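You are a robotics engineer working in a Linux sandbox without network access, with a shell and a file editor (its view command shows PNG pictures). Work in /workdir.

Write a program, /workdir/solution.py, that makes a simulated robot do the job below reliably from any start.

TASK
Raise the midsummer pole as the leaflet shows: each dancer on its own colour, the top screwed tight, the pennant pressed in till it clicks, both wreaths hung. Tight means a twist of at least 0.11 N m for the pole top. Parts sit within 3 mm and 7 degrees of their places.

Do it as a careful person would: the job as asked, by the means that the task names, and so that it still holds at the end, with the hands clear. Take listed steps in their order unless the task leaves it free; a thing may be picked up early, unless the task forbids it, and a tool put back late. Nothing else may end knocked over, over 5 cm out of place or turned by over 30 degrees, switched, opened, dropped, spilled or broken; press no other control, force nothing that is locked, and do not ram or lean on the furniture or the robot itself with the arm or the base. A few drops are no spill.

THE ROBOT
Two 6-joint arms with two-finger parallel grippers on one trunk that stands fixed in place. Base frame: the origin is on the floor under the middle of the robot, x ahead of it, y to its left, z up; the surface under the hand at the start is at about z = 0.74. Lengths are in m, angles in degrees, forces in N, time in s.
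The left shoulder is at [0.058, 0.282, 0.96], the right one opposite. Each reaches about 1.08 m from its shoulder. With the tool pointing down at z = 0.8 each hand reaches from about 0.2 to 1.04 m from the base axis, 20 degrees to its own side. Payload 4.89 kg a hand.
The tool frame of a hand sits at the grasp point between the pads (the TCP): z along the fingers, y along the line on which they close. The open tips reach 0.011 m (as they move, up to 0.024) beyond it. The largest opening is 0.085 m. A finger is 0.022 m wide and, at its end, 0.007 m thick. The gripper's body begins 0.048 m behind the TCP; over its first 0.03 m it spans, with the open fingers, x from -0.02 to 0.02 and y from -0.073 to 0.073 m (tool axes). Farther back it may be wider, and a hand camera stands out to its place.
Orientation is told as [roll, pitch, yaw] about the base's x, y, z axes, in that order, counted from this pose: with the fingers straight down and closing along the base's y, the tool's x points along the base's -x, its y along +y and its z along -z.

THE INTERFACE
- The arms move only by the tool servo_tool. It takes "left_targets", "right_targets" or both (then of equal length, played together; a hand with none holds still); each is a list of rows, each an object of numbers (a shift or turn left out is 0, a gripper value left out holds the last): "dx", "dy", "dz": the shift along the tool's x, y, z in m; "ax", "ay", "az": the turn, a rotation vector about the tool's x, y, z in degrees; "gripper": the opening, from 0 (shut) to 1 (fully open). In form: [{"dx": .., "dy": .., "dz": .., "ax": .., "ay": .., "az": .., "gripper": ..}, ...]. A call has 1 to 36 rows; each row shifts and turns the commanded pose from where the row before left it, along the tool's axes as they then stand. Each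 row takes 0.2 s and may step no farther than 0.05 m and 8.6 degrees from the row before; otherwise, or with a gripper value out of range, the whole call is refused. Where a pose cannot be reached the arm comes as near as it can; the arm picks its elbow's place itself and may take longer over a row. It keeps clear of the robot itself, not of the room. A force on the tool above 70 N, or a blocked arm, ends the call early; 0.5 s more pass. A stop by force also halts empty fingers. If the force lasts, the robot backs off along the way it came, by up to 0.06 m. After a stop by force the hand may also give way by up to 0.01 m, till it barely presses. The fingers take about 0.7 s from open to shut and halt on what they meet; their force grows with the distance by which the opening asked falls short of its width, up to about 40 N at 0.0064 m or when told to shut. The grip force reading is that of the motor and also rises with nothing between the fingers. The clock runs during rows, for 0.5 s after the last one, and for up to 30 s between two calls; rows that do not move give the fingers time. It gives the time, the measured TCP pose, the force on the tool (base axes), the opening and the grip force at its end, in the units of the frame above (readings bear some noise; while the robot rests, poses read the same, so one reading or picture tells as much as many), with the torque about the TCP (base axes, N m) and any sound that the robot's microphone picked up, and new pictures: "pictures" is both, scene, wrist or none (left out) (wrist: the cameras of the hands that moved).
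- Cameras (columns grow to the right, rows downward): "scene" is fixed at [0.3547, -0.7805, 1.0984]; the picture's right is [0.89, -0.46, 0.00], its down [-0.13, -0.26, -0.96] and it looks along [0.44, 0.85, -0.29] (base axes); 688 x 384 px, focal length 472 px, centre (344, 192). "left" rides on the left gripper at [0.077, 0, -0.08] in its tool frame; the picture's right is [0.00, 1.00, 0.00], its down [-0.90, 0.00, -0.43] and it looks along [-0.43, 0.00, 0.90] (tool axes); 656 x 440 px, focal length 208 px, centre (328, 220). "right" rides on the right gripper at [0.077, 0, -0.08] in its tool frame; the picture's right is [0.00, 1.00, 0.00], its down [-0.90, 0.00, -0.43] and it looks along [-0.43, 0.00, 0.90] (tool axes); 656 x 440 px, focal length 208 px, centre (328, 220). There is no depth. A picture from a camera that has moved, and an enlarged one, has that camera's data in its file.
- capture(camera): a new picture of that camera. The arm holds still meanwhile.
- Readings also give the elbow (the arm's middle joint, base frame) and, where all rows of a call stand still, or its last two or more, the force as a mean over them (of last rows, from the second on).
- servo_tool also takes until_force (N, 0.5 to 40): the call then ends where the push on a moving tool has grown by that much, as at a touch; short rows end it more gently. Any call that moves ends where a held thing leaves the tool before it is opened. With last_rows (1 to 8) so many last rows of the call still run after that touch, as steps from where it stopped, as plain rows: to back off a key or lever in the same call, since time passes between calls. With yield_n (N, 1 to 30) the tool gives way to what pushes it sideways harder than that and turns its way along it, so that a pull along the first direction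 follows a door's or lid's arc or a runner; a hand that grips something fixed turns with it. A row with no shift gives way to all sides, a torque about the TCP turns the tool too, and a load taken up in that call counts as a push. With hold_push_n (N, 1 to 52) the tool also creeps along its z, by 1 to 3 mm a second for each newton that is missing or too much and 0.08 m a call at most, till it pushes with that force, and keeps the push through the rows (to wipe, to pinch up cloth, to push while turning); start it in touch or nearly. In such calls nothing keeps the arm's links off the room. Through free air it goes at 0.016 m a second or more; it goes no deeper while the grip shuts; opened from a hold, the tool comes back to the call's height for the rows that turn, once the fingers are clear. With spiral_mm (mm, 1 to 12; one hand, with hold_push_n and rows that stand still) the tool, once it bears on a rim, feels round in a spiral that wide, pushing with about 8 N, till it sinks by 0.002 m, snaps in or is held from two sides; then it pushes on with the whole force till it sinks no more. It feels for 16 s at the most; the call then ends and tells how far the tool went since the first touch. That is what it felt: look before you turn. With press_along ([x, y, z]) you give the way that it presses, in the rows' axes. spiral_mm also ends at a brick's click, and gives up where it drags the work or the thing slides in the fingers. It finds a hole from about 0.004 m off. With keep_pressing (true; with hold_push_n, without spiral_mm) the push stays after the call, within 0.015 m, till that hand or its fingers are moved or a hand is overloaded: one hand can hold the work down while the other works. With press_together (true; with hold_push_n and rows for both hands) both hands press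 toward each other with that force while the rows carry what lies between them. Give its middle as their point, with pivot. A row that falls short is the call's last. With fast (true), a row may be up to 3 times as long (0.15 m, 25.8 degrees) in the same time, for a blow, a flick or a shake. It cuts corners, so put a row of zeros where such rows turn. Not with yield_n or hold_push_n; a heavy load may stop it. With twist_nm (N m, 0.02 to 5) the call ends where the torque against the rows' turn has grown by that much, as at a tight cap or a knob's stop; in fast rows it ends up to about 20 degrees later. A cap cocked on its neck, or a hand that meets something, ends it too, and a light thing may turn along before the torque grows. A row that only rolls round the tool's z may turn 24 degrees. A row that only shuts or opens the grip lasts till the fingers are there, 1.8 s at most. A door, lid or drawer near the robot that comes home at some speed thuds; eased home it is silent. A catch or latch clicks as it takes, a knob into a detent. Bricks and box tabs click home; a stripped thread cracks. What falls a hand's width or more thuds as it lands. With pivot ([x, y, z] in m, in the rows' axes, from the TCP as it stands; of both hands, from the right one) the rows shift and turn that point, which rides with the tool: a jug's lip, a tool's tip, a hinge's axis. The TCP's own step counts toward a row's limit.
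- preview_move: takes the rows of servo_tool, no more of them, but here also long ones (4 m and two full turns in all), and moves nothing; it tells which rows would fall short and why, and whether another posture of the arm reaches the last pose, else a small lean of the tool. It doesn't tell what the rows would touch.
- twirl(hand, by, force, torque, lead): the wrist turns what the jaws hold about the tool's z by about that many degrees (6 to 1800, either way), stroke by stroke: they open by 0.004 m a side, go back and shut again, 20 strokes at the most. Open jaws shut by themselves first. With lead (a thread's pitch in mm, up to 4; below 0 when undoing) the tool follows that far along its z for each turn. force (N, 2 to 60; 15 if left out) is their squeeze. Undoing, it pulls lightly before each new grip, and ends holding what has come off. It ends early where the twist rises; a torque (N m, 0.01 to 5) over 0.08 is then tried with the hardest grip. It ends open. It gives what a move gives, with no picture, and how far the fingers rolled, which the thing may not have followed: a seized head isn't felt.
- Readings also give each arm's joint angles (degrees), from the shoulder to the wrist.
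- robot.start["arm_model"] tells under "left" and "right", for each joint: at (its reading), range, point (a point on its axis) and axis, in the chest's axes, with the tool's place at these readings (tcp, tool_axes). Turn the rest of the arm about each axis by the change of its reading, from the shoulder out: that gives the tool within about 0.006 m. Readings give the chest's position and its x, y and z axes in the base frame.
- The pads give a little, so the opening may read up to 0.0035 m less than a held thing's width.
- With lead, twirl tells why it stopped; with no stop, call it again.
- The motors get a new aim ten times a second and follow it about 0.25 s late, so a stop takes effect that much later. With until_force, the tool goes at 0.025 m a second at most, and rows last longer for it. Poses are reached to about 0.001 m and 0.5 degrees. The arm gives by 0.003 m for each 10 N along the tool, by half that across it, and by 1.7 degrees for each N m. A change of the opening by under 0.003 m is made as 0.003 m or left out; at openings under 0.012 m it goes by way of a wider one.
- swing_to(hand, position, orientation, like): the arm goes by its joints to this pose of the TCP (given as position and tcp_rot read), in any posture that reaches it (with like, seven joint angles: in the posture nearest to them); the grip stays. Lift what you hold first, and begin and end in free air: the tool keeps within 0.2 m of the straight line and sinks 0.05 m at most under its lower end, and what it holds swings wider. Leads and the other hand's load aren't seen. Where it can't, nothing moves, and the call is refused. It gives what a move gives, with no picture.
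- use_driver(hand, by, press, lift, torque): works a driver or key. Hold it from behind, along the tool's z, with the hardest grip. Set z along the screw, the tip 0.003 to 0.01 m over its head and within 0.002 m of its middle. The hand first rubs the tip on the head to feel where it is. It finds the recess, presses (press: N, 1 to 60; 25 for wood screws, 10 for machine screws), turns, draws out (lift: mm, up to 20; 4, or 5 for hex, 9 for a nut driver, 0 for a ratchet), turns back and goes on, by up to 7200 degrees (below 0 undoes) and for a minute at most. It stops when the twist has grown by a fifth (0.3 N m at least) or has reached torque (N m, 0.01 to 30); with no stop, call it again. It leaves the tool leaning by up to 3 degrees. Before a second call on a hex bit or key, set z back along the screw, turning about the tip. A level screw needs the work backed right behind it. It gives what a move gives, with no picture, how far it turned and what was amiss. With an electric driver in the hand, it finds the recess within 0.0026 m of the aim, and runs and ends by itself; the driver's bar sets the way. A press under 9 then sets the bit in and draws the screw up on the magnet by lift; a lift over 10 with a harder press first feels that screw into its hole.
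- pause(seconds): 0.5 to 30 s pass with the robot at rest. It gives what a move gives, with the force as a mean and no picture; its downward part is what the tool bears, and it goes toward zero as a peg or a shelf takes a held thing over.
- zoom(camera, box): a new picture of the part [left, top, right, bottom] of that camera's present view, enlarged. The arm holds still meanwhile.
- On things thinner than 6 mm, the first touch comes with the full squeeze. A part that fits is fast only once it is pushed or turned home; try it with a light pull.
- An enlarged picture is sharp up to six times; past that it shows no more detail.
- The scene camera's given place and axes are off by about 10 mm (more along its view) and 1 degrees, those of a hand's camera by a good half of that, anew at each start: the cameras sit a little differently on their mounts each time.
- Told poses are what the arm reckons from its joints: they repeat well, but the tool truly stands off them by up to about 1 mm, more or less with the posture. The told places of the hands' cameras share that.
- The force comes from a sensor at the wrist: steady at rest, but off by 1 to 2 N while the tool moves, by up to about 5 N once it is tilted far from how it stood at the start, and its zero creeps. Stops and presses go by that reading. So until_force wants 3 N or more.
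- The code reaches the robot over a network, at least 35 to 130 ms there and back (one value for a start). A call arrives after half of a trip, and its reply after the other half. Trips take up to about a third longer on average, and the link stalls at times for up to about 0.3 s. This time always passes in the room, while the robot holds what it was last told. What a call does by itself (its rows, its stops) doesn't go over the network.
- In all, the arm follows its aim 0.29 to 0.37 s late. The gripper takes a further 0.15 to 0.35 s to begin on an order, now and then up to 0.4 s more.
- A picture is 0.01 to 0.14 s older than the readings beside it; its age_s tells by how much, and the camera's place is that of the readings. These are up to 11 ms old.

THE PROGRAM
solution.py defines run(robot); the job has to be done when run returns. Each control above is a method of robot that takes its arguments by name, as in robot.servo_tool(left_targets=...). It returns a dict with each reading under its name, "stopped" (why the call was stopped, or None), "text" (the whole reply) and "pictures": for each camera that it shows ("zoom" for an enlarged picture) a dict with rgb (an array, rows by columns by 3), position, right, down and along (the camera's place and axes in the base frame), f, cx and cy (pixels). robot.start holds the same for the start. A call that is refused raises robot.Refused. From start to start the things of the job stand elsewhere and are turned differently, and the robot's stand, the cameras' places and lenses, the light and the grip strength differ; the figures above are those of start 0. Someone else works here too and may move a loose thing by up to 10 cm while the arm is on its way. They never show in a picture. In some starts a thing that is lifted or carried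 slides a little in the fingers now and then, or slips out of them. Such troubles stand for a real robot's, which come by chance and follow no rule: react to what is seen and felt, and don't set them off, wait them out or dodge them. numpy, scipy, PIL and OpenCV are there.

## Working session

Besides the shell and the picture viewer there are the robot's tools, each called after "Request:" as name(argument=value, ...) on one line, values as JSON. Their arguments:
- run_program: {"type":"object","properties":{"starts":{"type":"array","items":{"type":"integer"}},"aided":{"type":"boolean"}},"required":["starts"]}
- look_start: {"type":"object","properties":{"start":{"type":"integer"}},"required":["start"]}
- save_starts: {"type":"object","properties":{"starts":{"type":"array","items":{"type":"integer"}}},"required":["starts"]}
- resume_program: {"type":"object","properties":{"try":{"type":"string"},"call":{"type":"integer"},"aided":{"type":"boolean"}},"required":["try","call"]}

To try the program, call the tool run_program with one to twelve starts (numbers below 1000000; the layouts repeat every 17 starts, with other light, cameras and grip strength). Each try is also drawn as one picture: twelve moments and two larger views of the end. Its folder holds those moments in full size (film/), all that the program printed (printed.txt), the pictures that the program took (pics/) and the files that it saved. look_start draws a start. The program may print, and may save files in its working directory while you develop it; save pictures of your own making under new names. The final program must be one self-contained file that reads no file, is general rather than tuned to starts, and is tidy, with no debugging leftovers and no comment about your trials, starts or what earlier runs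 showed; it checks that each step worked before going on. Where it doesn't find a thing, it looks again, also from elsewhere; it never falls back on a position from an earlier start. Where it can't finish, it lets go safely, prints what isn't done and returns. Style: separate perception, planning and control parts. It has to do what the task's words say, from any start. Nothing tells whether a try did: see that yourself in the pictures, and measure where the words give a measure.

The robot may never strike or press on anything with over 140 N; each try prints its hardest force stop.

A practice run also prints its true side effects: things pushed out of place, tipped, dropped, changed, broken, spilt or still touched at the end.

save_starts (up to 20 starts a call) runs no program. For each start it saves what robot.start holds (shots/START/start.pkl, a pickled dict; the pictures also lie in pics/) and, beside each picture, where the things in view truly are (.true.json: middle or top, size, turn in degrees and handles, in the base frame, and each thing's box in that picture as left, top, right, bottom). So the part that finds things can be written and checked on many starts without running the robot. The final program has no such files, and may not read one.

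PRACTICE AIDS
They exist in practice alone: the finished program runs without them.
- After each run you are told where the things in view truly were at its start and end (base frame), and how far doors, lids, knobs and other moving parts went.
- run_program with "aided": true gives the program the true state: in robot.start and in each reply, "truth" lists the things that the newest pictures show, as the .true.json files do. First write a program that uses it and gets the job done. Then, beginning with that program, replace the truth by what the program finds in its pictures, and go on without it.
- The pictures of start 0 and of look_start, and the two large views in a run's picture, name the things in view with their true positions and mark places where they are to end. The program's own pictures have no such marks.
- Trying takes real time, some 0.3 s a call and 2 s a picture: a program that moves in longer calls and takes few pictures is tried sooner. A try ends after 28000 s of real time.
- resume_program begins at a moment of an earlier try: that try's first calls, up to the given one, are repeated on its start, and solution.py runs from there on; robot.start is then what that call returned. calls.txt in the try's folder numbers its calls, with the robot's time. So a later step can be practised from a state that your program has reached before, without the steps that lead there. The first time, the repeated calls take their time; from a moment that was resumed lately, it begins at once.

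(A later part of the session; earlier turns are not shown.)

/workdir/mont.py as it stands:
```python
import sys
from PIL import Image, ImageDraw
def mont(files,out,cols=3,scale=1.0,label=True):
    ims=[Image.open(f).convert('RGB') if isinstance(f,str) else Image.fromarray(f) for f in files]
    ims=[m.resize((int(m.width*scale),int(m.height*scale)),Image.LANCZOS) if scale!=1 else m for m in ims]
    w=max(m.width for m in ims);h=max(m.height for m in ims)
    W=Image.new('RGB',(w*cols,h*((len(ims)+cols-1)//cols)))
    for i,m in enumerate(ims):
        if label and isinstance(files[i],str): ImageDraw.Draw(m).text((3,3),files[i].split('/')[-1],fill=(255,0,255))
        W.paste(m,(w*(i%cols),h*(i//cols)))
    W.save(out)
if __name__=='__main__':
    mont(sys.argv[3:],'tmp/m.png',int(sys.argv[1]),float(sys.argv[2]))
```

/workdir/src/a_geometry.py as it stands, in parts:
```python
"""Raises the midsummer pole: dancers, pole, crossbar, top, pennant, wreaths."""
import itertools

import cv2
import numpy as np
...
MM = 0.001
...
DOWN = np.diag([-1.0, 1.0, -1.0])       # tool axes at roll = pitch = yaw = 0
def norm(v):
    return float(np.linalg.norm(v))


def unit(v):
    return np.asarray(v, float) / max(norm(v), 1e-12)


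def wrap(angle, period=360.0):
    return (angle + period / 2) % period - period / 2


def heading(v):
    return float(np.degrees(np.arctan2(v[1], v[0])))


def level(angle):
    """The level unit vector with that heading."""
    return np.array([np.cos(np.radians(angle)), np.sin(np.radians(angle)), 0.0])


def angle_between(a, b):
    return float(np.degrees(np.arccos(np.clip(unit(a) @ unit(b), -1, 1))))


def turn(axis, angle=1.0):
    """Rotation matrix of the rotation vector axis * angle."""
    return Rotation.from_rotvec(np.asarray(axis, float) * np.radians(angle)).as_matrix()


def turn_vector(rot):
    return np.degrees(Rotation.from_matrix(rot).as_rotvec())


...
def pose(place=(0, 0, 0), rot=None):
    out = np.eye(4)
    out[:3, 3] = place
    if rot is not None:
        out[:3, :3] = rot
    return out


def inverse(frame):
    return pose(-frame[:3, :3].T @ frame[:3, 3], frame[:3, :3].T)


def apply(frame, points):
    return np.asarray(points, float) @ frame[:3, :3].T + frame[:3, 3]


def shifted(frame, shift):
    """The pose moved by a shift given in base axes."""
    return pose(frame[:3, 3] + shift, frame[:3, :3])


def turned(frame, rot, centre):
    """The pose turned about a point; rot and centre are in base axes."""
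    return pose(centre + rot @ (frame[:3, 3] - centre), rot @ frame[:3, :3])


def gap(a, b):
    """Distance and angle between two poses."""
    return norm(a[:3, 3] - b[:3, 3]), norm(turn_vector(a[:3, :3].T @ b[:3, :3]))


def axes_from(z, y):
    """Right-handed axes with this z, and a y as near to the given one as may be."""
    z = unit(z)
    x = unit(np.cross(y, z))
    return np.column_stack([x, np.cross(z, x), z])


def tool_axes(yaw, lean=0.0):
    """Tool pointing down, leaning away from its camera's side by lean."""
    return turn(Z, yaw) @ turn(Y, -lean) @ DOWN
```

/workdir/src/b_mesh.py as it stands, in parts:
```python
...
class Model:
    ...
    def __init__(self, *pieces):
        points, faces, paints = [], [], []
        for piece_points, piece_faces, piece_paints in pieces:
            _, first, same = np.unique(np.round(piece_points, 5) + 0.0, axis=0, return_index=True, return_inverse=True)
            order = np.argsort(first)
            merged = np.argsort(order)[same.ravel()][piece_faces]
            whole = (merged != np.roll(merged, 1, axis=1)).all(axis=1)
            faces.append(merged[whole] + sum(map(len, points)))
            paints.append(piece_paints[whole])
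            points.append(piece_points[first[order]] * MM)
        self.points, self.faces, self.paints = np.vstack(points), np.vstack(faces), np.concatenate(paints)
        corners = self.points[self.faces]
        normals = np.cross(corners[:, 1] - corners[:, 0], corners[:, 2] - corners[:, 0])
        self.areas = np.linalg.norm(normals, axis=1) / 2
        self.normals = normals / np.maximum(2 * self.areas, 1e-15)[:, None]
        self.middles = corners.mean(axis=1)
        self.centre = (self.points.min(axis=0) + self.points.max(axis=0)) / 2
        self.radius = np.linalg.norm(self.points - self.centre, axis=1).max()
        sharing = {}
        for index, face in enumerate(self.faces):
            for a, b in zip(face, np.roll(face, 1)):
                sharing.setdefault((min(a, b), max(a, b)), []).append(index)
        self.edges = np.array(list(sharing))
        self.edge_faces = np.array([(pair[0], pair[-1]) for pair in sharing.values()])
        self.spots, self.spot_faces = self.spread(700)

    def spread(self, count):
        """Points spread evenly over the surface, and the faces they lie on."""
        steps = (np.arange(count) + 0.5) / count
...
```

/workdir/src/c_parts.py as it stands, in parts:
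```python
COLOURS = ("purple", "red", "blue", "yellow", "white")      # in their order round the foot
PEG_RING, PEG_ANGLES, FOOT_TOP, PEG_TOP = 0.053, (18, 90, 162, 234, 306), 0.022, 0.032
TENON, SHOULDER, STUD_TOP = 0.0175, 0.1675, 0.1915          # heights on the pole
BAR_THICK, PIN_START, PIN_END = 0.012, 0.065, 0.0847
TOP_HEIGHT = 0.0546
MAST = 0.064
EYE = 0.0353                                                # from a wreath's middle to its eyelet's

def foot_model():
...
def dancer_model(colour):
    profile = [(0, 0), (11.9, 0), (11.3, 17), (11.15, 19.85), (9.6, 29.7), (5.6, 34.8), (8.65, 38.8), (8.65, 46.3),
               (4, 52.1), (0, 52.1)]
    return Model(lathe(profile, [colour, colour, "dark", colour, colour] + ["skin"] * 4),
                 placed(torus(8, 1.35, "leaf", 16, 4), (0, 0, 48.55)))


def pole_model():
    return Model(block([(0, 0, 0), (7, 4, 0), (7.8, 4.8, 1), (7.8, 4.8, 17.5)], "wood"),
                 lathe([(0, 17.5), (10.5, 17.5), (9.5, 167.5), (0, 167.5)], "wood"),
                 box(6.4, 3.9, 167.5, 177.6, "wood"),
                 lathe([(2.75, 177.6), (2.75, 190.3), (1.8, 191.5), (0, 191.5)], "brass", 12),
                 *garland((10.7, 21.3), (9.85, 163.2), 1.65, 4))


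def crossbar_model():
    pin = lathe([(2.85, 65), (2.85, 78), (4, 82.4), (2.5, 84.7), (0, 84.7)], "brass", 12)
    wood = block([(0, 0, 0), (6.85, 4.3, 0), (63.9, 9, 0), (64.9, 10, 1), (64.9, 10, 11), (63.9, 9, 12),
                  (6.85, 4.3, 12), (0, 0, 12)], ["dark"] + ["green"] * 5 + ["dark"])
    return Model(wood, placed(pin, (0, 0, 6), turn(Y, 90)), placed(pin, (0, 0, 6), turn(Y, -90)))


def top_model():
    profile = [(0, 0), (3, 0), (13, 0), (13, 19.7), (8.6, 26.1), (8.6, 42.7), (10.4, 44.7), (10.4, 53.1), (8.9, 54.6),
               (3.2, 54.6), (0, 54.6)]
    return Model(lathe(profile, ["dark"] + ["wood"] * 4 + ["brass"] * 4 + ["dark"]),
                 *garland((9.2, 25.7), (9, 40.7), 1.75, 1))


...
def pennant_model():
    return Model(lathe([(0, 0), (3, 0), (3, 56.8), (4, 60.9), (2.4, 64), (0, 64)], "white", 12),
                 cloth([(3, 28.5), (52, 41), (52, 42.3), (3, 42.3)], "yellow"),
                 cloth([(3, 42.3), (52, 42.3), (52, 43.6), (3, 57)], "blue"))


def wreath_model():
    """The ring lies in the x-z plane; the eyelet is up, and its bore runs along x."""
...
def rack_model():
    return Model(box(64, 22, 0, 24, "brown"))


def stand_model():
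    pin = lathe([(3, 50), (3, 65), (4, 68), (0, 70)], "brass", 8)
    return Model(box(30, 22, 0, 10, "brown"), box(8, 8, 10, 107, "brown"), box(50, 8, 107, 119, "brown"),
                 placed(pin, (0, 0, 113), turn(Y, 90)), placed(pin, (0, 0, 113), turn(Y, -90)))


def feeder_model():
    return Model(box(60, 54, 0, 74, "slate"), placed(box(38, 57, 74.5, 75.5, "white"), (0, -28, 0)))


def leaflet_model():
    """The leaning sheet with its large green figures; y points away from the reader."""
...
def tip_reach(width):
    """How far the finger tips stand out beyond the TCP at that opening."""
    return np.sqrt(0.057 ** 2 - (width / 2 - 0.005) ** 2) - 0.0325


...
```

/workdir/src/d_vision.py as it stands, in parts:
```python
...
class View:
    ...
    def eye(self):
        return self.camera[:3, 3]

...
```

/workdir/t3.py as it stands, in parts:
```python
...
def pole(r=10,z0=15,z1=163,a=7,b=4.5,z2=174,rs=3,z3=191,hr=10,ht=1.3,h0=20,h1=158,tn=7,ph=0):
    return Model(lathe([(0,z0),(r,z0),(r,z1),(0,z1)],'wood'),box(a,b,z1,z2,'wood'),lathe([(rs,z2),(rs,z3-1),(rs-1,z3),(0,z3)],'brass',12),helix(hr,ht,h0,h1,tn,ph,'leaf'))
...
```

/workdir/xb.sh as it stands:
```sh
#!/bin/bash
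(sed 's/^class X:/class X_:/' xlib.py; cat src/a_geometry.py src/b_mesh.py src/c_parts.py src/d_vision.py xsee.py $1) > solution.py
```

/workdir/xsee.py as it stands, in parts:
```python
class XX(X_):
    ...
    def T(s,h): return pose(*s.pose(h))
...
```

View /workdir/tmp/m.png

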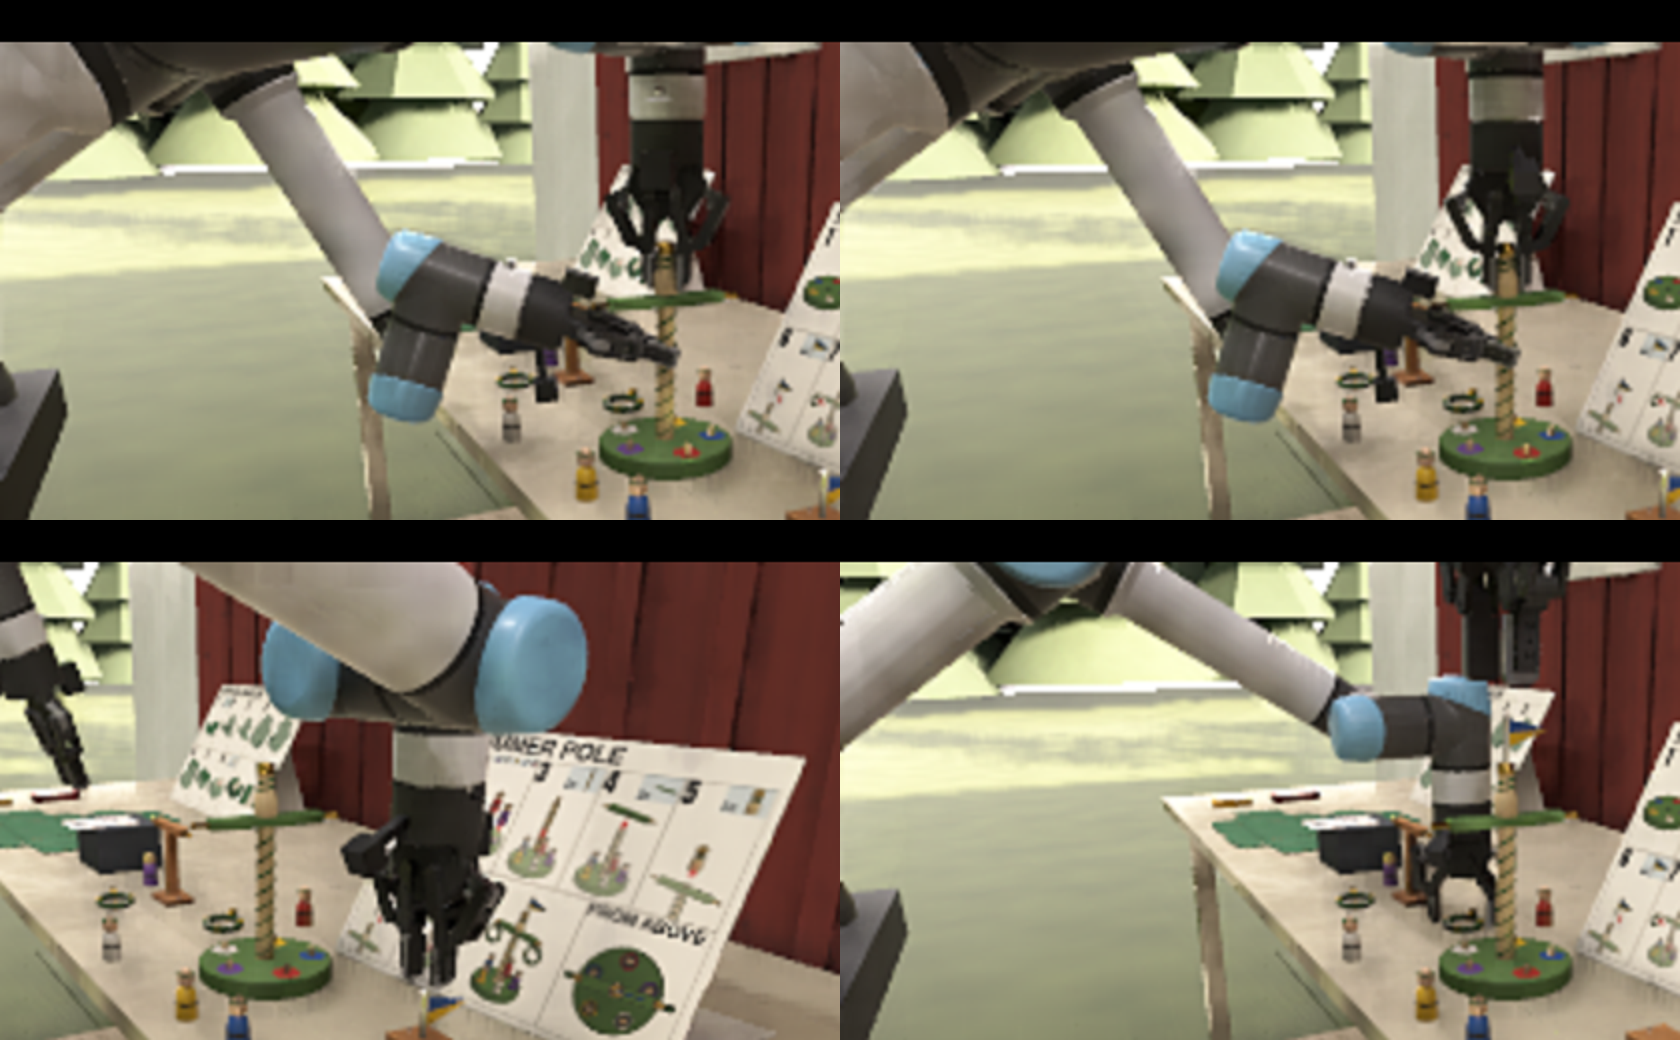

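```bash
cd /workdir && python3 - <<'E'
s=open('src/a_geometry.py').read()
s=s.replace('''    return Rotation.from_rotvec(np.asarray(axis, float) * np.radians(angle)).as_matrix()''','''    return cv2.Rodrigues(np.asarray(axis, float) * np.radians(angle))[0]''')
s=s.replace('''def turned(frame''','''def backed(tool, distance):
    """The pose moved back along its own z."""
    return shifted(tool, -distance * tool[:3, 2])


def turned(frame''')
s=s.replace('''def axes_from(z, y):''','''def between(a, b, share):
    """The pose that lies that share of the straight way from a to b."""
    rot = a[:3, :3] @ turn(turn_vector(a[:3, :3].T @ b[:3, :3]), share)
    return pose(a[:3, 3] + share * (b[:3, 3] - a[:3, 3]), rot)


def axes_from(z, y):''')
s=s.replace("import itertools\n","import itertools\nfrom collections import namedtuple\n")
open('src/a_geometry.py','w').write(s)
s=open('src/b_mesh.py').read()
s=s.replace('''        self.spots, self.spot_faces = self.spread(700)
''','''        self.spots, self.spot_faces = self.spread(700)
        self.cloud = self.spread(int(np.clip(self.areas.sum() / 0.0035 ** 2, 100, 1500)))[0]
        self.grain = 0.35 * np.sqrt(self.areas.sum() / len(self.cloud))
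''')
open('src/b_mesh.py','w').write(s)
E
cat > src/c2_table.py <<'E'


# =============================================================================
# THE PARTS: how each lies about, how it may be held, and where it belongs
# =============================================================================
Grip = namedtuple("Grip", "tool width cost point")      # tool pose and point of touch, both in the part's frame
TIP_GAP = 0.0015                                        # between a finger's corner and what lies under it


def grips_at(point, closing, approach, width, depth, cost, aside=0.0):
    """The two grips, camera to either side, whose tips reach depth beyond the point."""
    across = np.cross(closing, approach)
    place = point + approach * (depth - tip_reach(width)) + aside * across
    return [Grip(pose(place, axes_from(approach, way * closing)), width, cost, point) for way in (1, -1)]


def flat_grips(point, closing, down, width, floor, tilts):
    """Grips on a low part whose point lies floor above the ground; tilts lists (tilt, cost)."""
    grips = []
    for tilt, cost in tilts:
        aside, slant = np.clip(0.00025 * tilt, -0.005, 0.005), np.radians(abs(tilt))
        depth = (floor - TIP_GAP - (0.011 - abs(aside)) * np.sin(slant)) / np.cos(slant)
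        grips += grips_at(point, closing, turn(closing, tilt) @ down, width, depth, cost, aside)
    return grips


def round_grips(width, ways, count=12, first=0.0):
    """Grips from all round on a turned part; ways lists (tilt, height, depth, cost)."""
    grips = []
    for (tilt, height, depth, cost), index in itertools.product(ways, range(count)):
        closing = level(first + 360 * index / count)
        both = grips_at(height * Z, closing, turn(closing, tilt) @ -Z, width, depth, cost)
        grips += both if tilt else both[:1]
    return grips


def peg_grips():
    """Grips on the foot by two neighbouring pegs."""
    pegs = [PEG_RING * level(angle) + (FOOT_TOP + 0.006) * Z for angle in PEG_ANGLES]
    tilts = ((0, 0), (10, 1), (-10, 1), (20, 2.5), (-20, 2.5))
    return [grip for a, b in zip(pegs, pegs[1:] + pegs[:1])
            for grip in flat_grips((a + b) / 2, unit(b - a), -Z, 0.0701, 0.006, tilts)]


def wreath_grips():
    """Grips across the ring, from either face, leaning toward the eyelet."""
    return [grip for face in (1, -1) for grip in
            flat_grips(np.zeros(3), face * X, turn(face * X, -4) @ (face * Y), 0.056, 0.007, ((0, 0), (-10, 1), (-20, 3)))]


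def resting(model, rot=np.eye(3), lift=0.0):
    """The model, so turned, with its middle over the origin and its lowest point at lift."""
    middle = rot @ model.centre
    return pose((-middle[0], -middle[1], lift - (model.points @ rot[2]).min()), rot)


def spins(count):
    return [pose(rot=turn(Z, 360 * index / count)) for index in range(count)]


class Part:
    """What is known of a thing beforehand.

    key is the paint by which it is sought. laid is how it is laid out, fallen how else it may come to lie, and twins
    are the turns that leave it the same. It goes onto its parent, at seat, by a straight move of length entry."""

    def __init__(self, model, key, laid=None, fallen=(), grips=(), twins=spins(1), parent=None, seat=None, entry=0.0):
        self.model, self.key, self.grips, self.twins = model, key, sorted(grips, key=lambda grip: grip.cost), twins
        self.laid = laid or [resting(model)]
        self.fallen = [resting(model, rot) for rot in fallen]
        self.parent, self.seat, self.entry = parent, seat, entry
        self.round = len(twins) > 4


def lying(count, period, slope=90):
    return [turn(Y, slope) @ turn(Z, period * index / count) for index in range(count)]


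def all_parts():
    parts = {"leaflet": Part(leaflet_model(), "green"), "rack": Part(rack_model(), "brown"),
             "stand": Part(stand_model(), "brown"), "feeder": Part(feeder_model(), "slate"),
             "foot": Part(foot_model(), "purple", grips=peg_grips())}
    grips = round_grips(0.0228, ((0, 0.017, 0.0094, 0), (15, 0.017, 0.008, 0.7), (30, 0.017, 0.007, 1.5),
                                 (45, 0.013, 0.003, 3)))
    for colour, angle in zip(COLOURS, PEG_ANGLES):
        parts[colour + " dancer"] = Part(
            dancer_model(colour), "skin" if colour == "white" else colour, fallen=lying(1, 0, 93), grips=grips,
            twins=spins(12), parent="foot", seat=pose(PEG_RING * level(angle) + FOOT_TOP * Z), entry=PEG_TOP - FOOT_TOP)
    model = pole_model()
    parts["pole"] = Part(
        model, "brass", [resting(model, lift=0.0065)], lying(4, 180),
        round_grips(0.0204, ((0, 0.143, 0.0174, 0), (20, 0.143, 0.012, 1.5), (45, 0.135, 0.0015, 4)), 16, 11.25),
        spins(2), "foot", pose((FOOT_TOP - TENON) * Z), TENON)
    tilts = ((0, 0), (15, 1), (-15, 1), (30, 2.5), (-30, 2.5))
    parts["crossbar"] = Part(
        crossbar_model(), "brass", None, [turn(X, 90)], flat_grips(0.006 * Z, Y, -Z, 0.0199, 0.0055, tilts),
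        spins(2), "pole", pose(SHOULDER * Z), STUD_TOP - SHOULDER)
    model = top_model()
    parts["top"] = Part(
        model, "brass", [resting(model, rot) for rot in lying(3, 180, 94)], [turn(Z, spin) for spin in (0, 60, 120)],
        round_grips(0.0259, ((0, 0.012, 0.0074, 0), (20, 0.012, 0.006, 1), (48, 0.012, 0.0035, 2))),
        spins(12), "pole", pose((SHOULDER + BAR_THICK + THREAD_START) * Z), STUD_TOP - SHOULDER - BAR_THICK - THREAD_START)
    model = pennant_model()
    parts["pennant"] = Part(
        model, "blue", [resting(model, lift=0.005)], [turn(X, 90), turn(X, -90)],
        flat_grips(0.04 * Z, Y, -Z, 0.006, 0.0185, ((0, 0), (15, 2), (-15, 2))),
        spins(1), "top", pose((TOP_HEIGHT - SOCKET) * Z), SOCKET)
    model = wreath_model()
    for side in ("left", "right"):
        parts[side + " wreath"] = Part(
            model, "yellow", [resting(model, turn(X, 86))], (), wreath_grips(), spins(2), "crossbar",
            pose((HOOK, 0, BAR_THICK / 2 - 0.0007 - EYE)), PIN_END - HOOK + 0.004)
    return parts


PARTS = all_parts()
FIXTURES = ("leaflet", "rack", "stand", "feeder")
DANCERS = tuple(colour + " dancer" for colour in COLOURS)
WREATHS = ("left wreath", "right wreath")
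ORDER = DANCERS + ("pole", "crossbar", "top", "pennant") + WREATHS
POLE_HOLDS = round_grips(0.0204, ((70, 0.115, 0.0124, 0), (58, 0.112, 0.0124, 1)), 16, 11.25)
SCREW_GRIP = PARTS["top"].grips[0]
E
python3 - <<'E'
s=open('/workdir/src/c_parts.py').read()
s=s.replace('''TOP_HEIGHT = 0.0546
MAST = 0.064
''','''HOOK = 0.0723                                               # from the crossbar's middle to a hung eyelet's
TOP_HEIGHT, SOCKET = 0.0546, 0.016
THREAD_START = 0.0037                                       # how far the top stands over its seat before it is turned
''')
open('/workdir/src/c_parts.py','w').write(s)
E
cat > src/e_plan.py <<'E'


# =============================================================================
# PLANNING: what the arms reach, where they pass freely, how each part is carried
# =============================================================================
SIDES = {"left": 1, "right": -1}
UPPER_ARM, FOREARM, WRIST_ASIDE, WRIST, HAND = 0.425, 0.392, 0.134, 0.1, 0.242
JOINT_RANGES = np.array([(-110, 110), (-60, 105), (14, 150), (-55, 265), (-62, 62), (-171, 171)])
LINK_RADII = np.array([0.06, 0.06, 0.058, 0.05])        # with a margin
OPEN = 0.085
ROOMY, TIGHT = 0.009, 0.0008                            # clearance on the way, and at the work itself

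Carry = namedtuple("Carry", "cost side grip goal spare")    # spare: how much wider than the part the fingers open


def other_side(side):
    return "left" if side == "right" else "right"


def shoulder(side):
    return np.array([0.06, 0.42 * SIDES[side], 0.96])


def joints_for(side, tool):
    """The joint angles for a tool pose, or None if it is out of easy reach."""
    along = tool[:3, 2]
    wrist = tool[:3, 3] - HAND * along - shoulder(side)
    if norm(wrist[:2]) < 0.2:
        return None
    swing = heading(wrist) + np.degrees(np.arcsin(SIDES[side] * WRIST_ASIDE / norm(wrist[:2])))
    ahead, aside = level(swing), level(swing + 90)
    cock, lean = np.arcsin(np.clip(along @ aside, -1, 1)), np.arctan2(along @ ahead, -along[2])
    out, up = wrist @ ahead - WRIST * np.cos(lean), wrist[2] - WRIST * np.sin(lean)
    bend = np.arccos(np.clip((out ** 2 + up ** 2 - UPPER_ARM ** 2 - FOREARM ** 2) / (2 * UPPER_ARM * FOREARM), -1, 1))
    lift = np.arctan2(out, up) - np.arctan2(FOREARM * np.sin(bend), UPPER_ARM + FOREARM * np.cos(bend))
    link = np.cos(lean) * ahead + np.sin(lean) * Z
    roll = np.arctan2(link @ tool[:3, 1], -link @ tool[:3, 0])
    joints = np.r_[swing, np.degrees([lift, bend, lift + bend + lean, cock, roll])]
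    return joints if ((joints > JOINT_RANGES[:, 0]) & (joints < JOINT_RANGES[:, 1])).all() else None


def arm_at(side, joints):
    """The tool's pose at these joint angles, and the two ends of each link near it."""
    swing, lift, bend, pitch, cock, roll = joints
    plane = turn(Z, swing)
    elbow = shoulder(side) + UPPER_ARM * plane @ turn(Y, lift)[:, 2]
    knuckle = elbow + FOREARM * plane @ turn(Y, lift + bend)[:, 2]
    wrist_axes = plane @ turn(Y, lift + bend - pitch)
    link, inward = wrist_axes[:, 0], -SIDES[side] * plane[:, 1]
    bracket = knuckle + WRIST_ASIDE * inward
    wrist = bracket + WRIST * link
    rot = wrist_axes @ turn(X, cock) @ DOWN @ turn(Z, roll)
    links = [(elbow, knuckle), (knuckle - 0.02 * inward, bracket), (bracket - 0.01 * link, wrist),
             (wrist - 0.015 * rot[:, 2], wrist + 0.09 * rot[:, 2])]
    return pose(wrist + HAND * rot[:, 2], rot), np.array(links)


def hand_boxes(width):
    """The half of the hand on the tool's +y side, as (low corner, high corner) of boxes."""
    half, tip = width / 2, tip_reach(width)
    return np.array([
        [(-0.011, half, tip - 0.037), (0.011, half + 0.007, tip)],
        [(-0.011, half, tip - 0.037), (0.011, half + 0.0135, tip - 0.005)],
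        [(-0.018, half, tip - 0.050), (0.018, half + 0.024, tip - 0.030)],
        [(-0.020, half, -0.062), (0.020, half + 0.034, tip - 0.038)],
        [(-0.021, 0, -0.100), (0.021, 0.076, -0.052)],
        [(-0.040, 0, -0.150), (0.040, 0.042, -0.075)],
        [(0.030, 0, -0.128), (0.101, 0.026, -0.079)],
        [(-0.059, 0, -0.124), (0.0, 0.021, -0.082)]])


def box_points(boxes, steps):
    """A grid of points through each box of the hand and its mirror image."""
    shares = np.array(list(itertools.product(np.linspace(0, 1, steps), repeat=3)))
    points = (boxes[:, :1] + shares * (boxes[:, 1:] - boxes[:, :1])).reshape(-1, 3)
    return np.vstack([points, points * (1, -1, 1)])


class Scene:
    """Where the things are believed to be."""

    def __init__(self):
        self.frames = {}
        self.fitted = []            # the parts that sit in their places
        self.hands = {}             # side: (tool pose, opening)
        self.table, self.edge = 0.74, 0.6

    def others(self, *names):
        return [(PARTS[name].model, frame) for name, frame in self.frames.items() if name not in names]

    def seats(self, name):
        """The poses in which a part sits in its place, and the direction in which it goes there."""
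        part = PARTS[name]
        parent = self.frames[part.parent]
        if name == "pennant":
            parent = pose(parent[:3, 3], axes_from(parent[:3, 2], self.frames["foot"][:3, 1]))
        if name in WREATHS and parent[1, 0] * SIDES[name.split()[0]] < 0:
            parent = parent @ pose(rot=turn(Z, 180))
        return [parent @ part.seat @ twin for twin in part.twins], -parent[:3, 0 if name in WREATHS else 2]

    def before(self, name):
        """The scene as it will be when it is this part's turn."""
        scene = Scene()
        vars(scene).update(vars(self), frames=dict(self.frames), fitted=list(self.fitted))
        for earlier in ORDER[:ORDER.index(name)] * (name not in DANCERS):
            if earlier not in scene.fitted:
                scene.frames[earlier] = scene.seats(earlier)[0][0]
                scene.fitted.append(earlier)
        return scene

    def move_foot(self, frame):
        """Puts the foot there, with all that sits on it."""
        change = frame @ inverse(self.frames["foot"])
        for name in ["foot"] + self.fitted:
            self.frames[name] = change @ self.frames[name]


class Room:
    """The free space for one arm, with some things left out of account."""

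    def __init__(self, scene, side, *left_out):
        self.scene, self.side = scene, side
        clouds = [(apply(frame, model.cloud), model.grain) for model, frame in scene.others(*left_out)]
        tool, width = scene.hands[other_side(side)]
        clouds.append((apply(tool, box_points(hand_boxes(width), 3)), 0.008))
        joints = joints_for(other_side(side), tool)
        if joints is not None:
            clouds += [(np.linspace(*ends, 8), 0.05) for ends in arm_at(other_side(side), joints)[1]]
        self.points = np.vstack([points for points, _ in clouds])
        self.radii = np.concatenate([np.full(len(points), radius) for points, radius in clouds])
        self.tree = cKDTree(self.points)
        self.costs = {}

    def gaps(self, joints, width, load=None):
        """How far arm, hand and load (points in the tool's frame) stay from the things, and from the table."""
        tool, links = arm_at(self.side, joints)
        boxes = hand_boxes(width)
        local = (self.points - tool[:3, 3]) @ tool[:3, :3]
        local[:, 1] = np.abs(local[:, 1])
        near = (np.abs(local + 0.06 * Z) < 0.14).all(axis=1)
        outside = np.maximum(np.maximum(boxes[:, :1] - local[near], local[near] - boxes[:, 1:]), 0)
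        things = (np.linalg.norm(outside, axis=-1) - self.radii[near]).min(initial=0.04)
        near = self.points[:, 2] + self.radii > links[..., 2].min() - 0.1
        offsets, spans = self.points[near] - links[:, :1], links[:, 1:] - links[:, :1]
        shares = np.clip((offsets * spans).sum(axis=-1) / (spans ** 2).sum(axis=-1), 0, 1)
        distances = np.linalg.norm(offsets - shares[..., None] * spans, axis=-1)
        things = (distances - self.radii[near] - LINK_RADII[:, None]).min(initial=things)
        beside = np.maximum(self.scene.edge - links[..., 0], 0)
        table = (np.hypot(beside, np.maximum(links[..., 2] - self.scene.table, 0)) - LINK_RADII[:, None]).min()
        table = min(table, apply(tool, box_points(boxes, 2))[:, 2].min() - self.scene.table)
        if load is not None:
            load = apply(tool, load)
            distances, nearest = self.tree.query(load, distance_upper_bound=0.06)
            close = np.isfinite(distances)
            things = (distances[close] - self.radii[nearest[close]] - 0.002).min(initial=things)
            table = min(table, load[:, 2].min() - self.scene.table)
        return things, table

    def cost(self, tool, width):
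        """How unwelcome a pose is for work: inf if it is out of reach or touches something."""
        key = (np.round(tool[:3], 4) + 0.0).tobytes(), width
        if key not in self.costs:
            joints = joints_for(self.side, tool)
            things, table = (0, 0) if joints is None else self.gaps(joints, width)
            self.costs[key] = np.inf
            if min(things, table) > TIGHT:
                slack = np.minimum(joints - JOINT_RANGES[:, 0], JOINT_RANGES[:, 1] - joints)
                self.costs[key] = (4 * max(0, 1 - things / 0.012) ** 2 + 2 * (np.maximum(0, 1 - slack / 18) ** 2).sum()
                                   + abs(joints[5]) / 300)
        return self.costs[key]

    def cost_along(self, tool, shift, width):
        """The worst cost on a straight move from that pose."""
        worst = 0.0
        for share in (0, 1, 0.3, 0.6):
            worst = max(worst, self.cost(shifted(tool, share * shift), width)) if worst < np.inf else worst
        return worst

    def passes(self, start, end, width, load, margin):
        steps = int(np.abs((end - start) * (0.9, 0.8, 0.6, 0.35, 0.3, 0.12)).sum() * np.pi / 180 / 0.012) + 1
        order = sorted(range(1, steps + 1), key=lambda step: -(step & -step))
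        return all(min(self.gaps(start + (end - start) * step / steps, width, load)) > margin for step in order)

    def raised(self, tool, height, pull):
        """Joint angles for the pose lifted to a height and drawn toward the shoulder, by more if need be."""
        inward = unit((shoulder(self.side) - tool[:3, 3]) * (1, 1, 0))
        options = (joints_for(self.side, shifted(tool, max(height - tool[2, 3], 0) * Z + (pull + more) * inward))
                   for more in np.arange(0, 0.3, 0.02))
        return next((joints for joints in options if joints is not None), None)

    def route(self, start, goal, width, load=None):
        """The lowest free way between two poses, as a list of joint angles; None if there is none."""
        first, last = self.raised(start, 0, 0), joints_for(self.side, goal)
        if first is None or last is None:
            return None
        margin = min(ROOMY, *(min(self.gaps(joints, width, load)) - MM for joints in (first, last)))
        low, high = sorted((start[2, 3], goal[2, 3]))
        heights = [0, (low + high) / 2] + [high + rise for rise in (0, 0.02, 0.045, 0.08, 0.12, 0.17, 0.23, 0.3)]
        pulls = ((0, 0), (0, 0.08), (0.08, 0), (0.08, 0.08), (0.2, 0.2))
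        for height, pull in sorted(itertools.product(heights, pulls), key=lambda way: max(way[0], low) + sum(way[1])):
            way = [first, self.raised(start, height, pull[0]), self.raised(goal, height, pull[1]), last]
            if all(joints is not None for joints in way) and all(
                    self.passes(way[leg], way[leg + 1], width, load, margin) for leg in (1, 0, 2)):
                return way
        return None


def stand_off(name, grip):
    """How far the hand must draw back for its fingers to be well clear of the part."""
    behind = tip_reach(grip.width) - apply(inverse(grip.tool), PARTS[name].model.points)[:, 2]
    return float(np.clip(behind.max() + 0.014, 0.05, 0.085))


def lift_for(name):
    return PARTS[name].entry + 0.016 if name in ("pole", "pennant", "crossbar") else 0.03


def taking_cost(room, name, frame, grip):
    """The cost of taking a part by that grip, and the spare opening with which to come."""
    tool = frame @ grip.tool
    cost = room.cost_along(tool, lift_for(name) * Z, grip.width)
    if cost == np.inf:
        return cost, 0.0
    back = -stand_off(name, grip) * tool[:3, 2]
    return min((max(cost, room.cost_along(tool, back, min(grip.width + spare, OPEN))) + extra, spare)
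               for spare, extra in ((0.016, 0), (0.008, 0.7)))


def putting_cost(room, name, goal, way, grip):
    tool = goal @ grip.tool
    cost = room.cost_along(tool, -(PARTS[name].entry + 0.025) * way, grip.width)
    if cost == np.inf:
        return cost
    return max(cost, room.cost_along(tool, -stand_off(name, grip) * tool[:3, 2], min(grip.width + 0.008, OPEN)))


def best_carry(scene, name, frame, goals, way, limit=12.0):
    """The best way to take a part that lies at frame to one of the goals in a single grip, or None."""
    best = None
    for side in SIDES:
        taking, putting = Room(scene, side, name), Room(scene, side, name, PARTS[name].parent)
        across = max(0.0, -2.0 * SIDES[side] * (frame[1, 3] + goals[0][1, 3]))
        for grip in PARTS[name].grips:
            if grip.cost + across >= limit:
                break
            cost, spare = taking_cost(taking, name, frame, grip)
            for goal in goals:
                if grip.cost + across + cost < limit:
                    total = (grip.cost + across + cost + putting_cost(putting, name, goal, way, grip)
                             + gap(frame, goal)[1] / 400)
                    if total < limit:
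                        best, limit = Carry(total, side, grip, goal, spare), total
    return best


def carry_home(scene, name, frame=None, limit=12.0):
    """The best way to take a part to its place in a single grip, when its turn has come."""
    scene = scene.before(name)
    return best_carry(scene, name, scene.frames[name] if frame is None else frame, *scene.seats(name), limit)


def free_spots(scene, name, site):
    """Places on the table, well clear of all else and of the foot's site, the handiest first."""
    taken = cKDTree(np.vstack([apply(frame, model.cloud)[:, :2] for model, frame in scene.others(name)]))
    spots = np.array(list(itertools.product(scene.edge + np.arange(0.08, 0.27, 0.03), np.arange(-0.3, 0.4, 0.03))))
    free = np.minimum(taken.query(spots)[0], np.linalg.norm(spots - site[:2], axis=1) - 0.11) - PARTS[name].model.radius
    merit = 8 * np.minimum(free, 0.05) - np.abs(spots[:, 0] - site[0]) - 0.7 * np.abs(spots[:, 1] - site[1])
    merit -= 0.3 * np.linalg.norm(spots - scene.frames[name][:2, 3], axis=1)
    kept = []
    for index in np.argsort(-merit):
        if free[index] > 0.015 and all(norm(spots[index] - spot[:2]) > 0.07 for spot in kept):
            kept.append(np.r_[spots[index], scene.table])
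    return kept


def carry_aside(scene, name, site=None):
    """A way to set a part down where it is easily taken on to its place, or, given a site, off the foot's way."""
    part, frame = PARTS[name], scene.frames[name]
    rests = [resting(part.model)] * part.round + [resting(part.model, frame[:3, :3])]
    best = None
    for rank, spot in enumerate(free_spots(scene, name, scene.frames["foot"][:3, 3] if site is None else site)[:6]):
        for rest, yaw in itertools.product(rests, range(0, 360, 360 if part.round else 30)):
            goal = pose(spot, turn(Z, yaw)) @ rest
            goals = [pose(spot, spin[:3, :3]) @ rest for spin in part.twins] if part.round else [goal]
            limit = best.cost - 0.3 * rank if best else 16.0
            first = best_carry(scene, name, frame, goals, -Z, limit)
            then = first and (carry_home(scene, name, first.goal, limit - first.cost) if site is None else first)
            if then:
                best = first._replace(cost=first.cost + then.cost + 0.3 * rank)
    return best


def site_cost(scene, frame):
    """How ill a pose of the foot suits the work: the hands must reach over it, with the crossbar facing them."""
    place = frame[:3, 3]
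    near, far = sorted(SIDES, key=lambda side: norm(shoulder(side) - scene.frames["rack"][:3, 3]))
    reach = max(norm((place - shoulder(near))[:2]) - 0.80, norm((place - shoulder(far))[:2]) - 0.86)
    askew = abs(wrap(heading(frame[:3, 0]) - 90, 180))
    if reach > 0.05 or askew > 31 or not 0.105 < place[0] - scene.edge < 0.19:
        return np.inf
    return (max(reach, 0) / 0.04) ** 2 + (askew / 30) ** 2 + (max(0, scene.edge + 0.125 - place[0]) / 0.025) ** 2


def plan_site(scene):
    """Where to slide the foot, and the loose parts that are in the way of that."""
    frame, options = scene.frames["foot"], []
    clouds = {name: apply(there, PARTS[name].model.cloud)[::4, :2] for name, there in scene.frames.items()
              if name not in ["foot"] + scene.fitted}
    yaws = sorted(heading(frame[:3, 0]) + wrap(yaw - heading(frame[:3, 0]), 180) for yaw in range(60, 121, 10))
    for x, y in itertools.product(scene.edge + np.arange(0.11, 0.19, 0.01), np.arange(-0.2, 0.2, 0.01)):
        sites = [pose((x, y, frame[2, 3]), turn(Z, yaw)) for yaw in yaws]
        cost, site = min(((site_cost(scene, site) + gap(frame, site)[1] / 90, site) for site in sites),
                         key=lambda option: option[0])
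        if cost < np.inf:
            way = cKDTree(np.linspace(frame[:2, 3], (x, y), 12))
            blockers = [name for name, cloud in clouds.items() if way.query(cloud)[0].min() < 0.075 + 0.008]
            for name, cloud in clouds.items():
                wanted = 0.09 if name in FIXTURES else 0.03
                cost += 2 * np.clip(1 - (np.linalg.norm(cloud - (x, y), axis=1).min() - 0.075) / wanted, 0, 1) ** 2
            if not set(blockers) & {*FIXTURES, "pole", "pennant"}:
                options.append((cost + 6 * gap(frame, site)[0] + 3 * len(blockers), site, blockers))
    return min(options, key=lambda option: option[0])[1:] if options else (None, [])


def best_slide(scene, site):
    """The best hand and grip with which to slide the foot to the site: by two free pegs, or by the pole."""
    frame, options = scene.frames["foot"], []
    name, grips = ("pole", POLE_HOLDS) if "pole" in scene.fitted else ("foot", PARTS["foot"].grips)
    for side in SIDES:
        room = Room(scene, side, "foot", name)
        for grip in grips:
            cost, spare = taking_cost(room, name, scene.frames[name], grip)
            tool, joints = inverse(frame) @ scene.frames[name] @ grip.tool, []
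            if cost < np.inf:
                way = [between(frame, site, share) @ tool for share in np.linspace(0, 1, 8)]
                cost += max(room.cost(step, min(grip.width + spare, OPEN)) for step in way)
                joints = [joints_for(side, step) for step in way]
            if cost < np.inf and np.abs(np.diff(joints, axis=0)).max() < 90:
                options.append(Carry(cost + grip.cost, side, grip, site, spare))
    return min(options, key=lambda carry: carry.cost, default=None)


def best_hold(scene, side):
    """The best grip with which that hand can hold the pole still, or None."""
    room = Room(scene, side, "pole")
    options = [(*taking_cost(room, "pole", scene.frames["pole"], grip), grip) for grip in POLE_HOLDS]
    cost, spare, grip = min(options, key=lambda option: option[0] + option[2].cost)
    return Carry(cost, side, grip, scene.frames["pole"], spare) if cost < np.inf else None


def rolled(side, tool, roll):
    """The pose turned about its own z, so that the last joint stands at that angle."""
    joints = joints_for(side, tool)
    joints = joints_for(side, tool @ pose(rot=turn(Z, 90))) if joints is None else joints
    return None if joints is None else arm_at(side, np.r_[joints[:5], roll])[0]


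def viewpoint(point, yaw, lean, roll, distance):
    """A tool pose that shows the point clear of the fingers, looking along that yaw and lean, rolled about the ray."""
    ray = turn(Z, yaw) @ turn(Y, -lean) @ -Z
    rot = turn(ray, roll) @ tool_axes(yaw, lean - 13)
    return pose(point - distance * ray - rot @ CAMERA[:3, 3], rot)
E
cat >> src/d_vision.py <<'E'


CAMERA = pose((0.0765, 0, -0.08), axes_from((-0.4292, 0, 0.9032), (-0.9032, 0, -0.4292)))
E
cat > tp.py <<'E'
# offline planner test
from dev import *
import sys,time
load('a_geometry','b_mesh','c_parts','c2_table','d_vision','e_plan',G=globals())
PARK={s:pose((.55,.42*g,1.12),tool_axes(0,10)) for s,g in SIDES.items()}
def scene_of(s):
    F=pickle.load(open(f'tmp/found{s}.pkl','rb')); sc=Scene(); sc.hands={s:(PARK[s],OPEN) for s in SIDES}
    for k,v in F.items():
        if k=='wreath':
            v=sorted(v,key=lambda f:-f[1,3]); sc.frames['left wreath'],sc.frames['right wreath']=v
        else:
            n={'bar':'crossbar','pen':'pennant'}.get(k,k+' dancer' if k in COLOURS else k); f=v[0]
            if k=='top': f=pose(f[:3,3],axes_from(f[:3,2],np.cross(Z,f[:3,2])))
            sc.frames[n]=f
    return sc
def lean(T): return angle_between(T[:3,2],-Z)
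def go(sc,side,goal,width,load=None,skip=()):
    o=other_side(side)
    if gap(sc.hands[o][0],PARK[o])[0]>.01:
        r=Room(sc,o,*skip).route(sc.hands[o][0],PARK[o],sc.hands[o][1]); sc.hands[o]=(PARK[o],OPEN)
        if r is None: print('NOPARK',end=' ')
    r=Room(sc,side,*skip).route(sc.hands[side][0],goal,width,load)
    if r is None: print('NOROUTE',end=' ')
    sc.hands[side]=(goal,width); return r
def do(sc,name,c,way,tag=''):
    f=sc.frames[name]; g=c.grip; T=f@g.tool
    go(sc,c.side,backed(T,stand_off(name,g)),min(g.width+c.spare,OPEN))
    sc.hands[c.side]=(shifted(T,lift_for(name)*Z),g.width)
    load=apply(inverse(g.tool),PARTS[name].model.cloud[::3])
    r=go(sc,c.side,shifted(c.goal@g.tool,-way*(PARTS[name].entry+.025)),g.width,load,[name])
    sc.frames[name]=c.goal; sc.hands[c.side]=(backed(c.goal@g.tool,stand_off(name,g)),g.width+.008)
    if c.cost>3 or tag: print(f'{tag}{name}:{c.side[0]}{c.cost:.1f}({lean(T):.0f},{lean(c.goal@g.tool):.0f})',end=' ')
def test(sc):
    site,bl=plan_site(sc); print('site',np.round(site[:2,3],2),'%d'%heading(site[:3,0]),'mv %.2f %d'%gap(site,sc.frames['foot']),bl or '',end=' ')
    for n in bl:
        c=carry_aside(sc,n,site[:3,3]); do(sc,n,c,-Z,'OFF ')
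    c=best_slide(sc,site); print('slide',c and '%s%.1f'%(c.side[0],c.cost),end=' | '); sc.move_foot(site)
    def aside(n):
        c=carry_aside(sc,n)
        if c: do(sc,n,c,-Z,'ASIDE ')
        else: print('NOASIDE',n,end=' ')
    todo=list(DANCERS)
    for n in ORDER:
        if n in DANCERS:
            n=min(todo,key=lambda n:(carry_home(sc,n) or [99])[0]); todo.remove(n)
        if n=='pole':
            for m in ('crossbar','top')+WREATHS:
                if not carry_home(sc,m,limit=7): aside(m)
        c=carry_home(sc,n)
        if not c: aside(n); c=carry_home(sc,n)
        if not c: print('FAIL',n,end=' '); sc.frames[n]=sc.seats(n)[0][0]
        else: do(sc,n,c,sc.seats(n)[1])
        sc.fitted.append(n)
        if n=='top':
            for s in SIDES: go(sc,s,PARK[s],OPEN)
            print('hold',*['%.1f'%(best_hold(sc,s) or [99])[0] for s in SIDES],end=' ')
if __name__=='__main__':
    rng=np.random.default_rng(0)
    for i in range(50):
        side=list(SIDES)[i%2]; j=rng.uniform(JOINT_RANGES[:,0]*.5+JOINT_RANGES[:,1]*.1,JOINT_RANGES[:,1]*.7); T=arm_at(side,j)[0]; k=joints_for(side,T)
        assert k is None or np.abs(k-j).max()<1e-3 or norm((T[:3,3]-HAND*T[:3,2]-shoulder(side))@level(j[0]))>0 and (T[:3,3]-HAND*T[:3,2]-shoulder(side))@level(j[0])<0,(j,k)
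    for s in map(int,sys.argv[1:]):
        t0=time.time(); print(s,end=': '); test(scene_of(s)); print('t%.0f'%(time.time()-t0),flush=True)
E
export OMP_NUM_THREADS=1 OPENBLAS_NUM_THREADS=1; python3 - <<'E'
from tp import *
L=pickle.load(open('runs/014_start0/log.pkl','rb'))
for e in (L[0],L[6],L[12]):
    print(joints_for(e['h'],pose(*e['pose'])),e['state'][e['h']+'_joint angles'])
print(CAMERA)
for g in wreath_grips()[::2]: print(g.tool[:3,2],g.tool[:3,3]*1e3)
for g in PARTS['crossbar'].grips[::2]: print(g.tool[:3,2],g.tool[:3,3]*1e3, apply(g.tool,box_points(hand_boxes(g.width),2))[:,2].min()*1e3)
E
python3 tp.py 0 1 2
```

```text
[  5.73  47.15  67.54 114.6   -0.11  -4.17] [5.7, 47.2, 0.0, 67.5, 114.6, 90.1, -4.2]
[ -4.89  49.95  67.52 117.69  -0.05 -50.49] [4.9, 49.9, 0.0, 67.5, 117.6, 90.0, 50.5]
[ 15.67  38.45  88.33 116.96 -17.74 -60.96] [-15.7, 38.5, 0.0, 88.4, 117.0, 72.2, 61.0]
[[ 0.   -0.9  -0.43  0.08]
 [ 1.    0.    0.    0.  ]
 [ 0.   -0.43  0.9  -0.08]
 [ 0.    0.    0.    1.  ]]
[ 0.    1.   -0.07] [  0.   -14.12   0.99]
[ 0.    0.97 -0.24] [  0.   -15.71   1.34]
[ 0.    0.91 -0.41] [  0.   -16.64   1.93]
[ 0.   -1.   -0.07] [ 0.   14.12  0.99]
[ 0.   -0.97 -0.24] [ 0.   15.71  1.34]
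[ 0.   -0.91 -0.41] [ 0.   16.64  1.93]
[ 0.  0. -1.] [ 0.    0.   26.28] 2.0000000000000018
[-0.26  0.   -0.97] [ 2.09  0.   28.3 ] 1.999999999999995
[ 0.26  0.   -0.97] [-2.09  0.   28.3 ] 1.999999999999995
[-0.5   0.   -0.87] [ 7.23  0.   28.53] 1.9999999999999982
[ 0.5   0.   -0.87] [-7.23  0.   28.53] 1.9999999999999982
0: site [0.72 0.07] 100 mv 0.07 75  slide l0.2 | ASIDE top:r3.7(46,48) NOASIDE left wreath hold 99.0 99.0 NOASIDE left wreath FAIL left wreath NOROUTE t59
1: site [0.72 0.05] -90 mv 0.19 58 ['crossbar'] OFF crossbar:r0.8(0,0) slide l0.3 | NOROUTE NOASIDE top NOASIDE right wreath NOASIDE top FAIL top hold 99.0 99.0 pennant:r3.0(0,0) NOASIDE right wreath FAIL right wreath t54
2: site [ 0.77 -0.01] 100 mv 0.16 48  slide l0.2 | NOASIDE top NOASIDE right wreath pole:l4.5(45,45) NOASIDE top FAIL top hold 99.0 99.0 NOROUTE ASIDE pennant:r5.2(15,15) NOASIDE right wreath FAIL right wreath t44
```

```bash
cd /workdir && export OMP_NUM_THREADS=1 OPENBLAS_NUM_THREADS=1; python3 - <<'E'
from tp import *
import tp
sc=scene_of(0); site,_=plan_site(sc); sc.move_foot(site); 
def raw(side,T):
    old=JOINT_RANGES.copy(); JOINT_RANGES[:]=[-999,999]; j=joints_for(side,T); JOINT_RANGES[:]=old; return j
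for n in WREATHS:
    s2=sc.before(n); goals,way=s2.seats(n)
    for side in SIDES:
        R=Room(s2,side,n,'crossbar')
        for g in PARTS[n].grips[:4]:
            for G_ in goals:
                T=G_@g.tool
                if T[0,2]>0:
                    j=raw(side,T); print(n,side,T[:3,3],j,np.array(R.gaps(j,.056))*1e3,putting_cost(R,n,G_,way,g))
s2=sc.before('pennant')
for side in SIDES:
    R=Room(s2,side,'pole')
    for g in POLE_HOLDS:
        T=s2.frames['pole']@g.tool
        if T[0,2]>.8 and T[2,0]<0:
            j=raw(side,T); print(side,T[:3,2],j,np.array(R.gaps(j,.02))*1e3,np.array(R.gaps(j,.036))*1e3)
E
```

```text
left wreath left [0.69 0.14 0.88] [-24.03  59.74 102.8  247.72  33.93 177.3 ] [18.76 47.6 ] inf
left wreath left [0.69 0.14 0.88] [-24.03  59.74 102.8  247.72  33.93  -2.7 ] [18.76 47.6 ] 0.1636651213319006
left wreath left [0.69 0.14 0.88] [-24.03  59.74 102.8  247.72  33.93 177.3 ] [18.76 47.6 ] inf
left wreath left [0.69 0.14 0.88] [-24.03  59.74 102.8  247.72  33.93  -2.7 ] [18.76 47.6 ] 0.1636651213319006
left wreath right [0.69 0.14 0.88] [  40.68   68.58   74.9   228.83  -30.59 -177.63] [18.76 18.24] inf
left wreath right [0.69 0.14 0.88] [ 40.68  68.58  74.9  228.83 -30.59   2.37] [18.76 18.24] 0.008897178662244385
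left wreath right [0.69 0.14 0.88] [  40.68   68.58   74.9   228.83  -30.59 -177.63] [18.76 18.24] inf
left wreath right [0.69 0.14 0.88] [ 40.68  68.58  74.9  228.83 -30.59   2.37] [18.76 18.24] 0.008897178662244385
right wreath left [ 0.72 -0.    0.88] [-35.56  66.54  80.49 231.32  45.41 175.93] [19.24 11.13] inf
right wreath left [ 0.72 -0.    0.88] [-35.56  66.54  80.49 231.32  45.41  -4.07] [19.24 11.13] 0.16327031215295135
right wreath left [ 0.72 -0.    0.88] [-35.56  66.54  80.49 231.32  45.41 175.93] [19.24 11.13] inf
right wreath left [ 0.72 -0.    0.88] [-35.56  66.54  80.49 231.32  45.41  -4.07] [19.24 11.13] 0.16327031215295135
right wreath right [ 0.72 -0.    0.88] [  27.89   62.44   92.98  241.22  -17.85 -178.71] [19.24 20.5 ] inf
right wreath right [ 0.72 -0.    0.88] [ 27.89  62.44  92.98 241.22 -17.85   1.29] [19.24 20.5 ] 0.004754558183721232
right wreath right [ 0.72 -0.    0.88] [  27.89   62.44   92.98  241.22  -17.85 -178.71] [19.24 20.5 ] inf
right wreath right [ 0.72 -0.    0.88] [ 27.89  62.44  92.98 241.22 -17.85   1.29] [19.24 20.5 ] 0.004754558183721232
left [ 0.86 -0.38 -0.34] [-14.65  51.54 110.   231.31  -8.55   3.14] [13.69 55.67] [13.69 55.67]
left [ 0.94 -0.02 -0.34] [-25.04  53.1  104.24 225.66  22.27  -8.57] [22.14 55.67] [21.45 55.67]
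left [ 0.88  0.34 -0.34] [-32.4   55.84  93.58 207.87  49.19 -24.93] [22.18 55.67] [21.56 55.67]
left [ 0.85 -0.02 -0.53] [-24.06  46.17 105.8  207.85  19.19 -12.56] [16.59 79.  ] [15.44 79.  ]
right [ 0.86 -0.38 -0.34] [ 42.48  63.23  72.21 183.36 -59.31  37.83] [13.69 55.67] [13.69 55.67]
right [ 0.94 -0.02 -0.34] [ 37.71  59.6   84.94 209.46 -36.21  15.46] [22.14 55.67] [21.45 55.67]
right [ 0.88  0.34 -0.34] [ 29.67  56.48  94.33 220.61  -7.91   2.9 ] [22.18 55.67] [21.56 55.67]
right [ 0.85 -0.02 -0.53] [ 36.42  53.15  87.31 192.17 -31.22  22.25] [16.59 79.  ] [15.44 79.  ]
```

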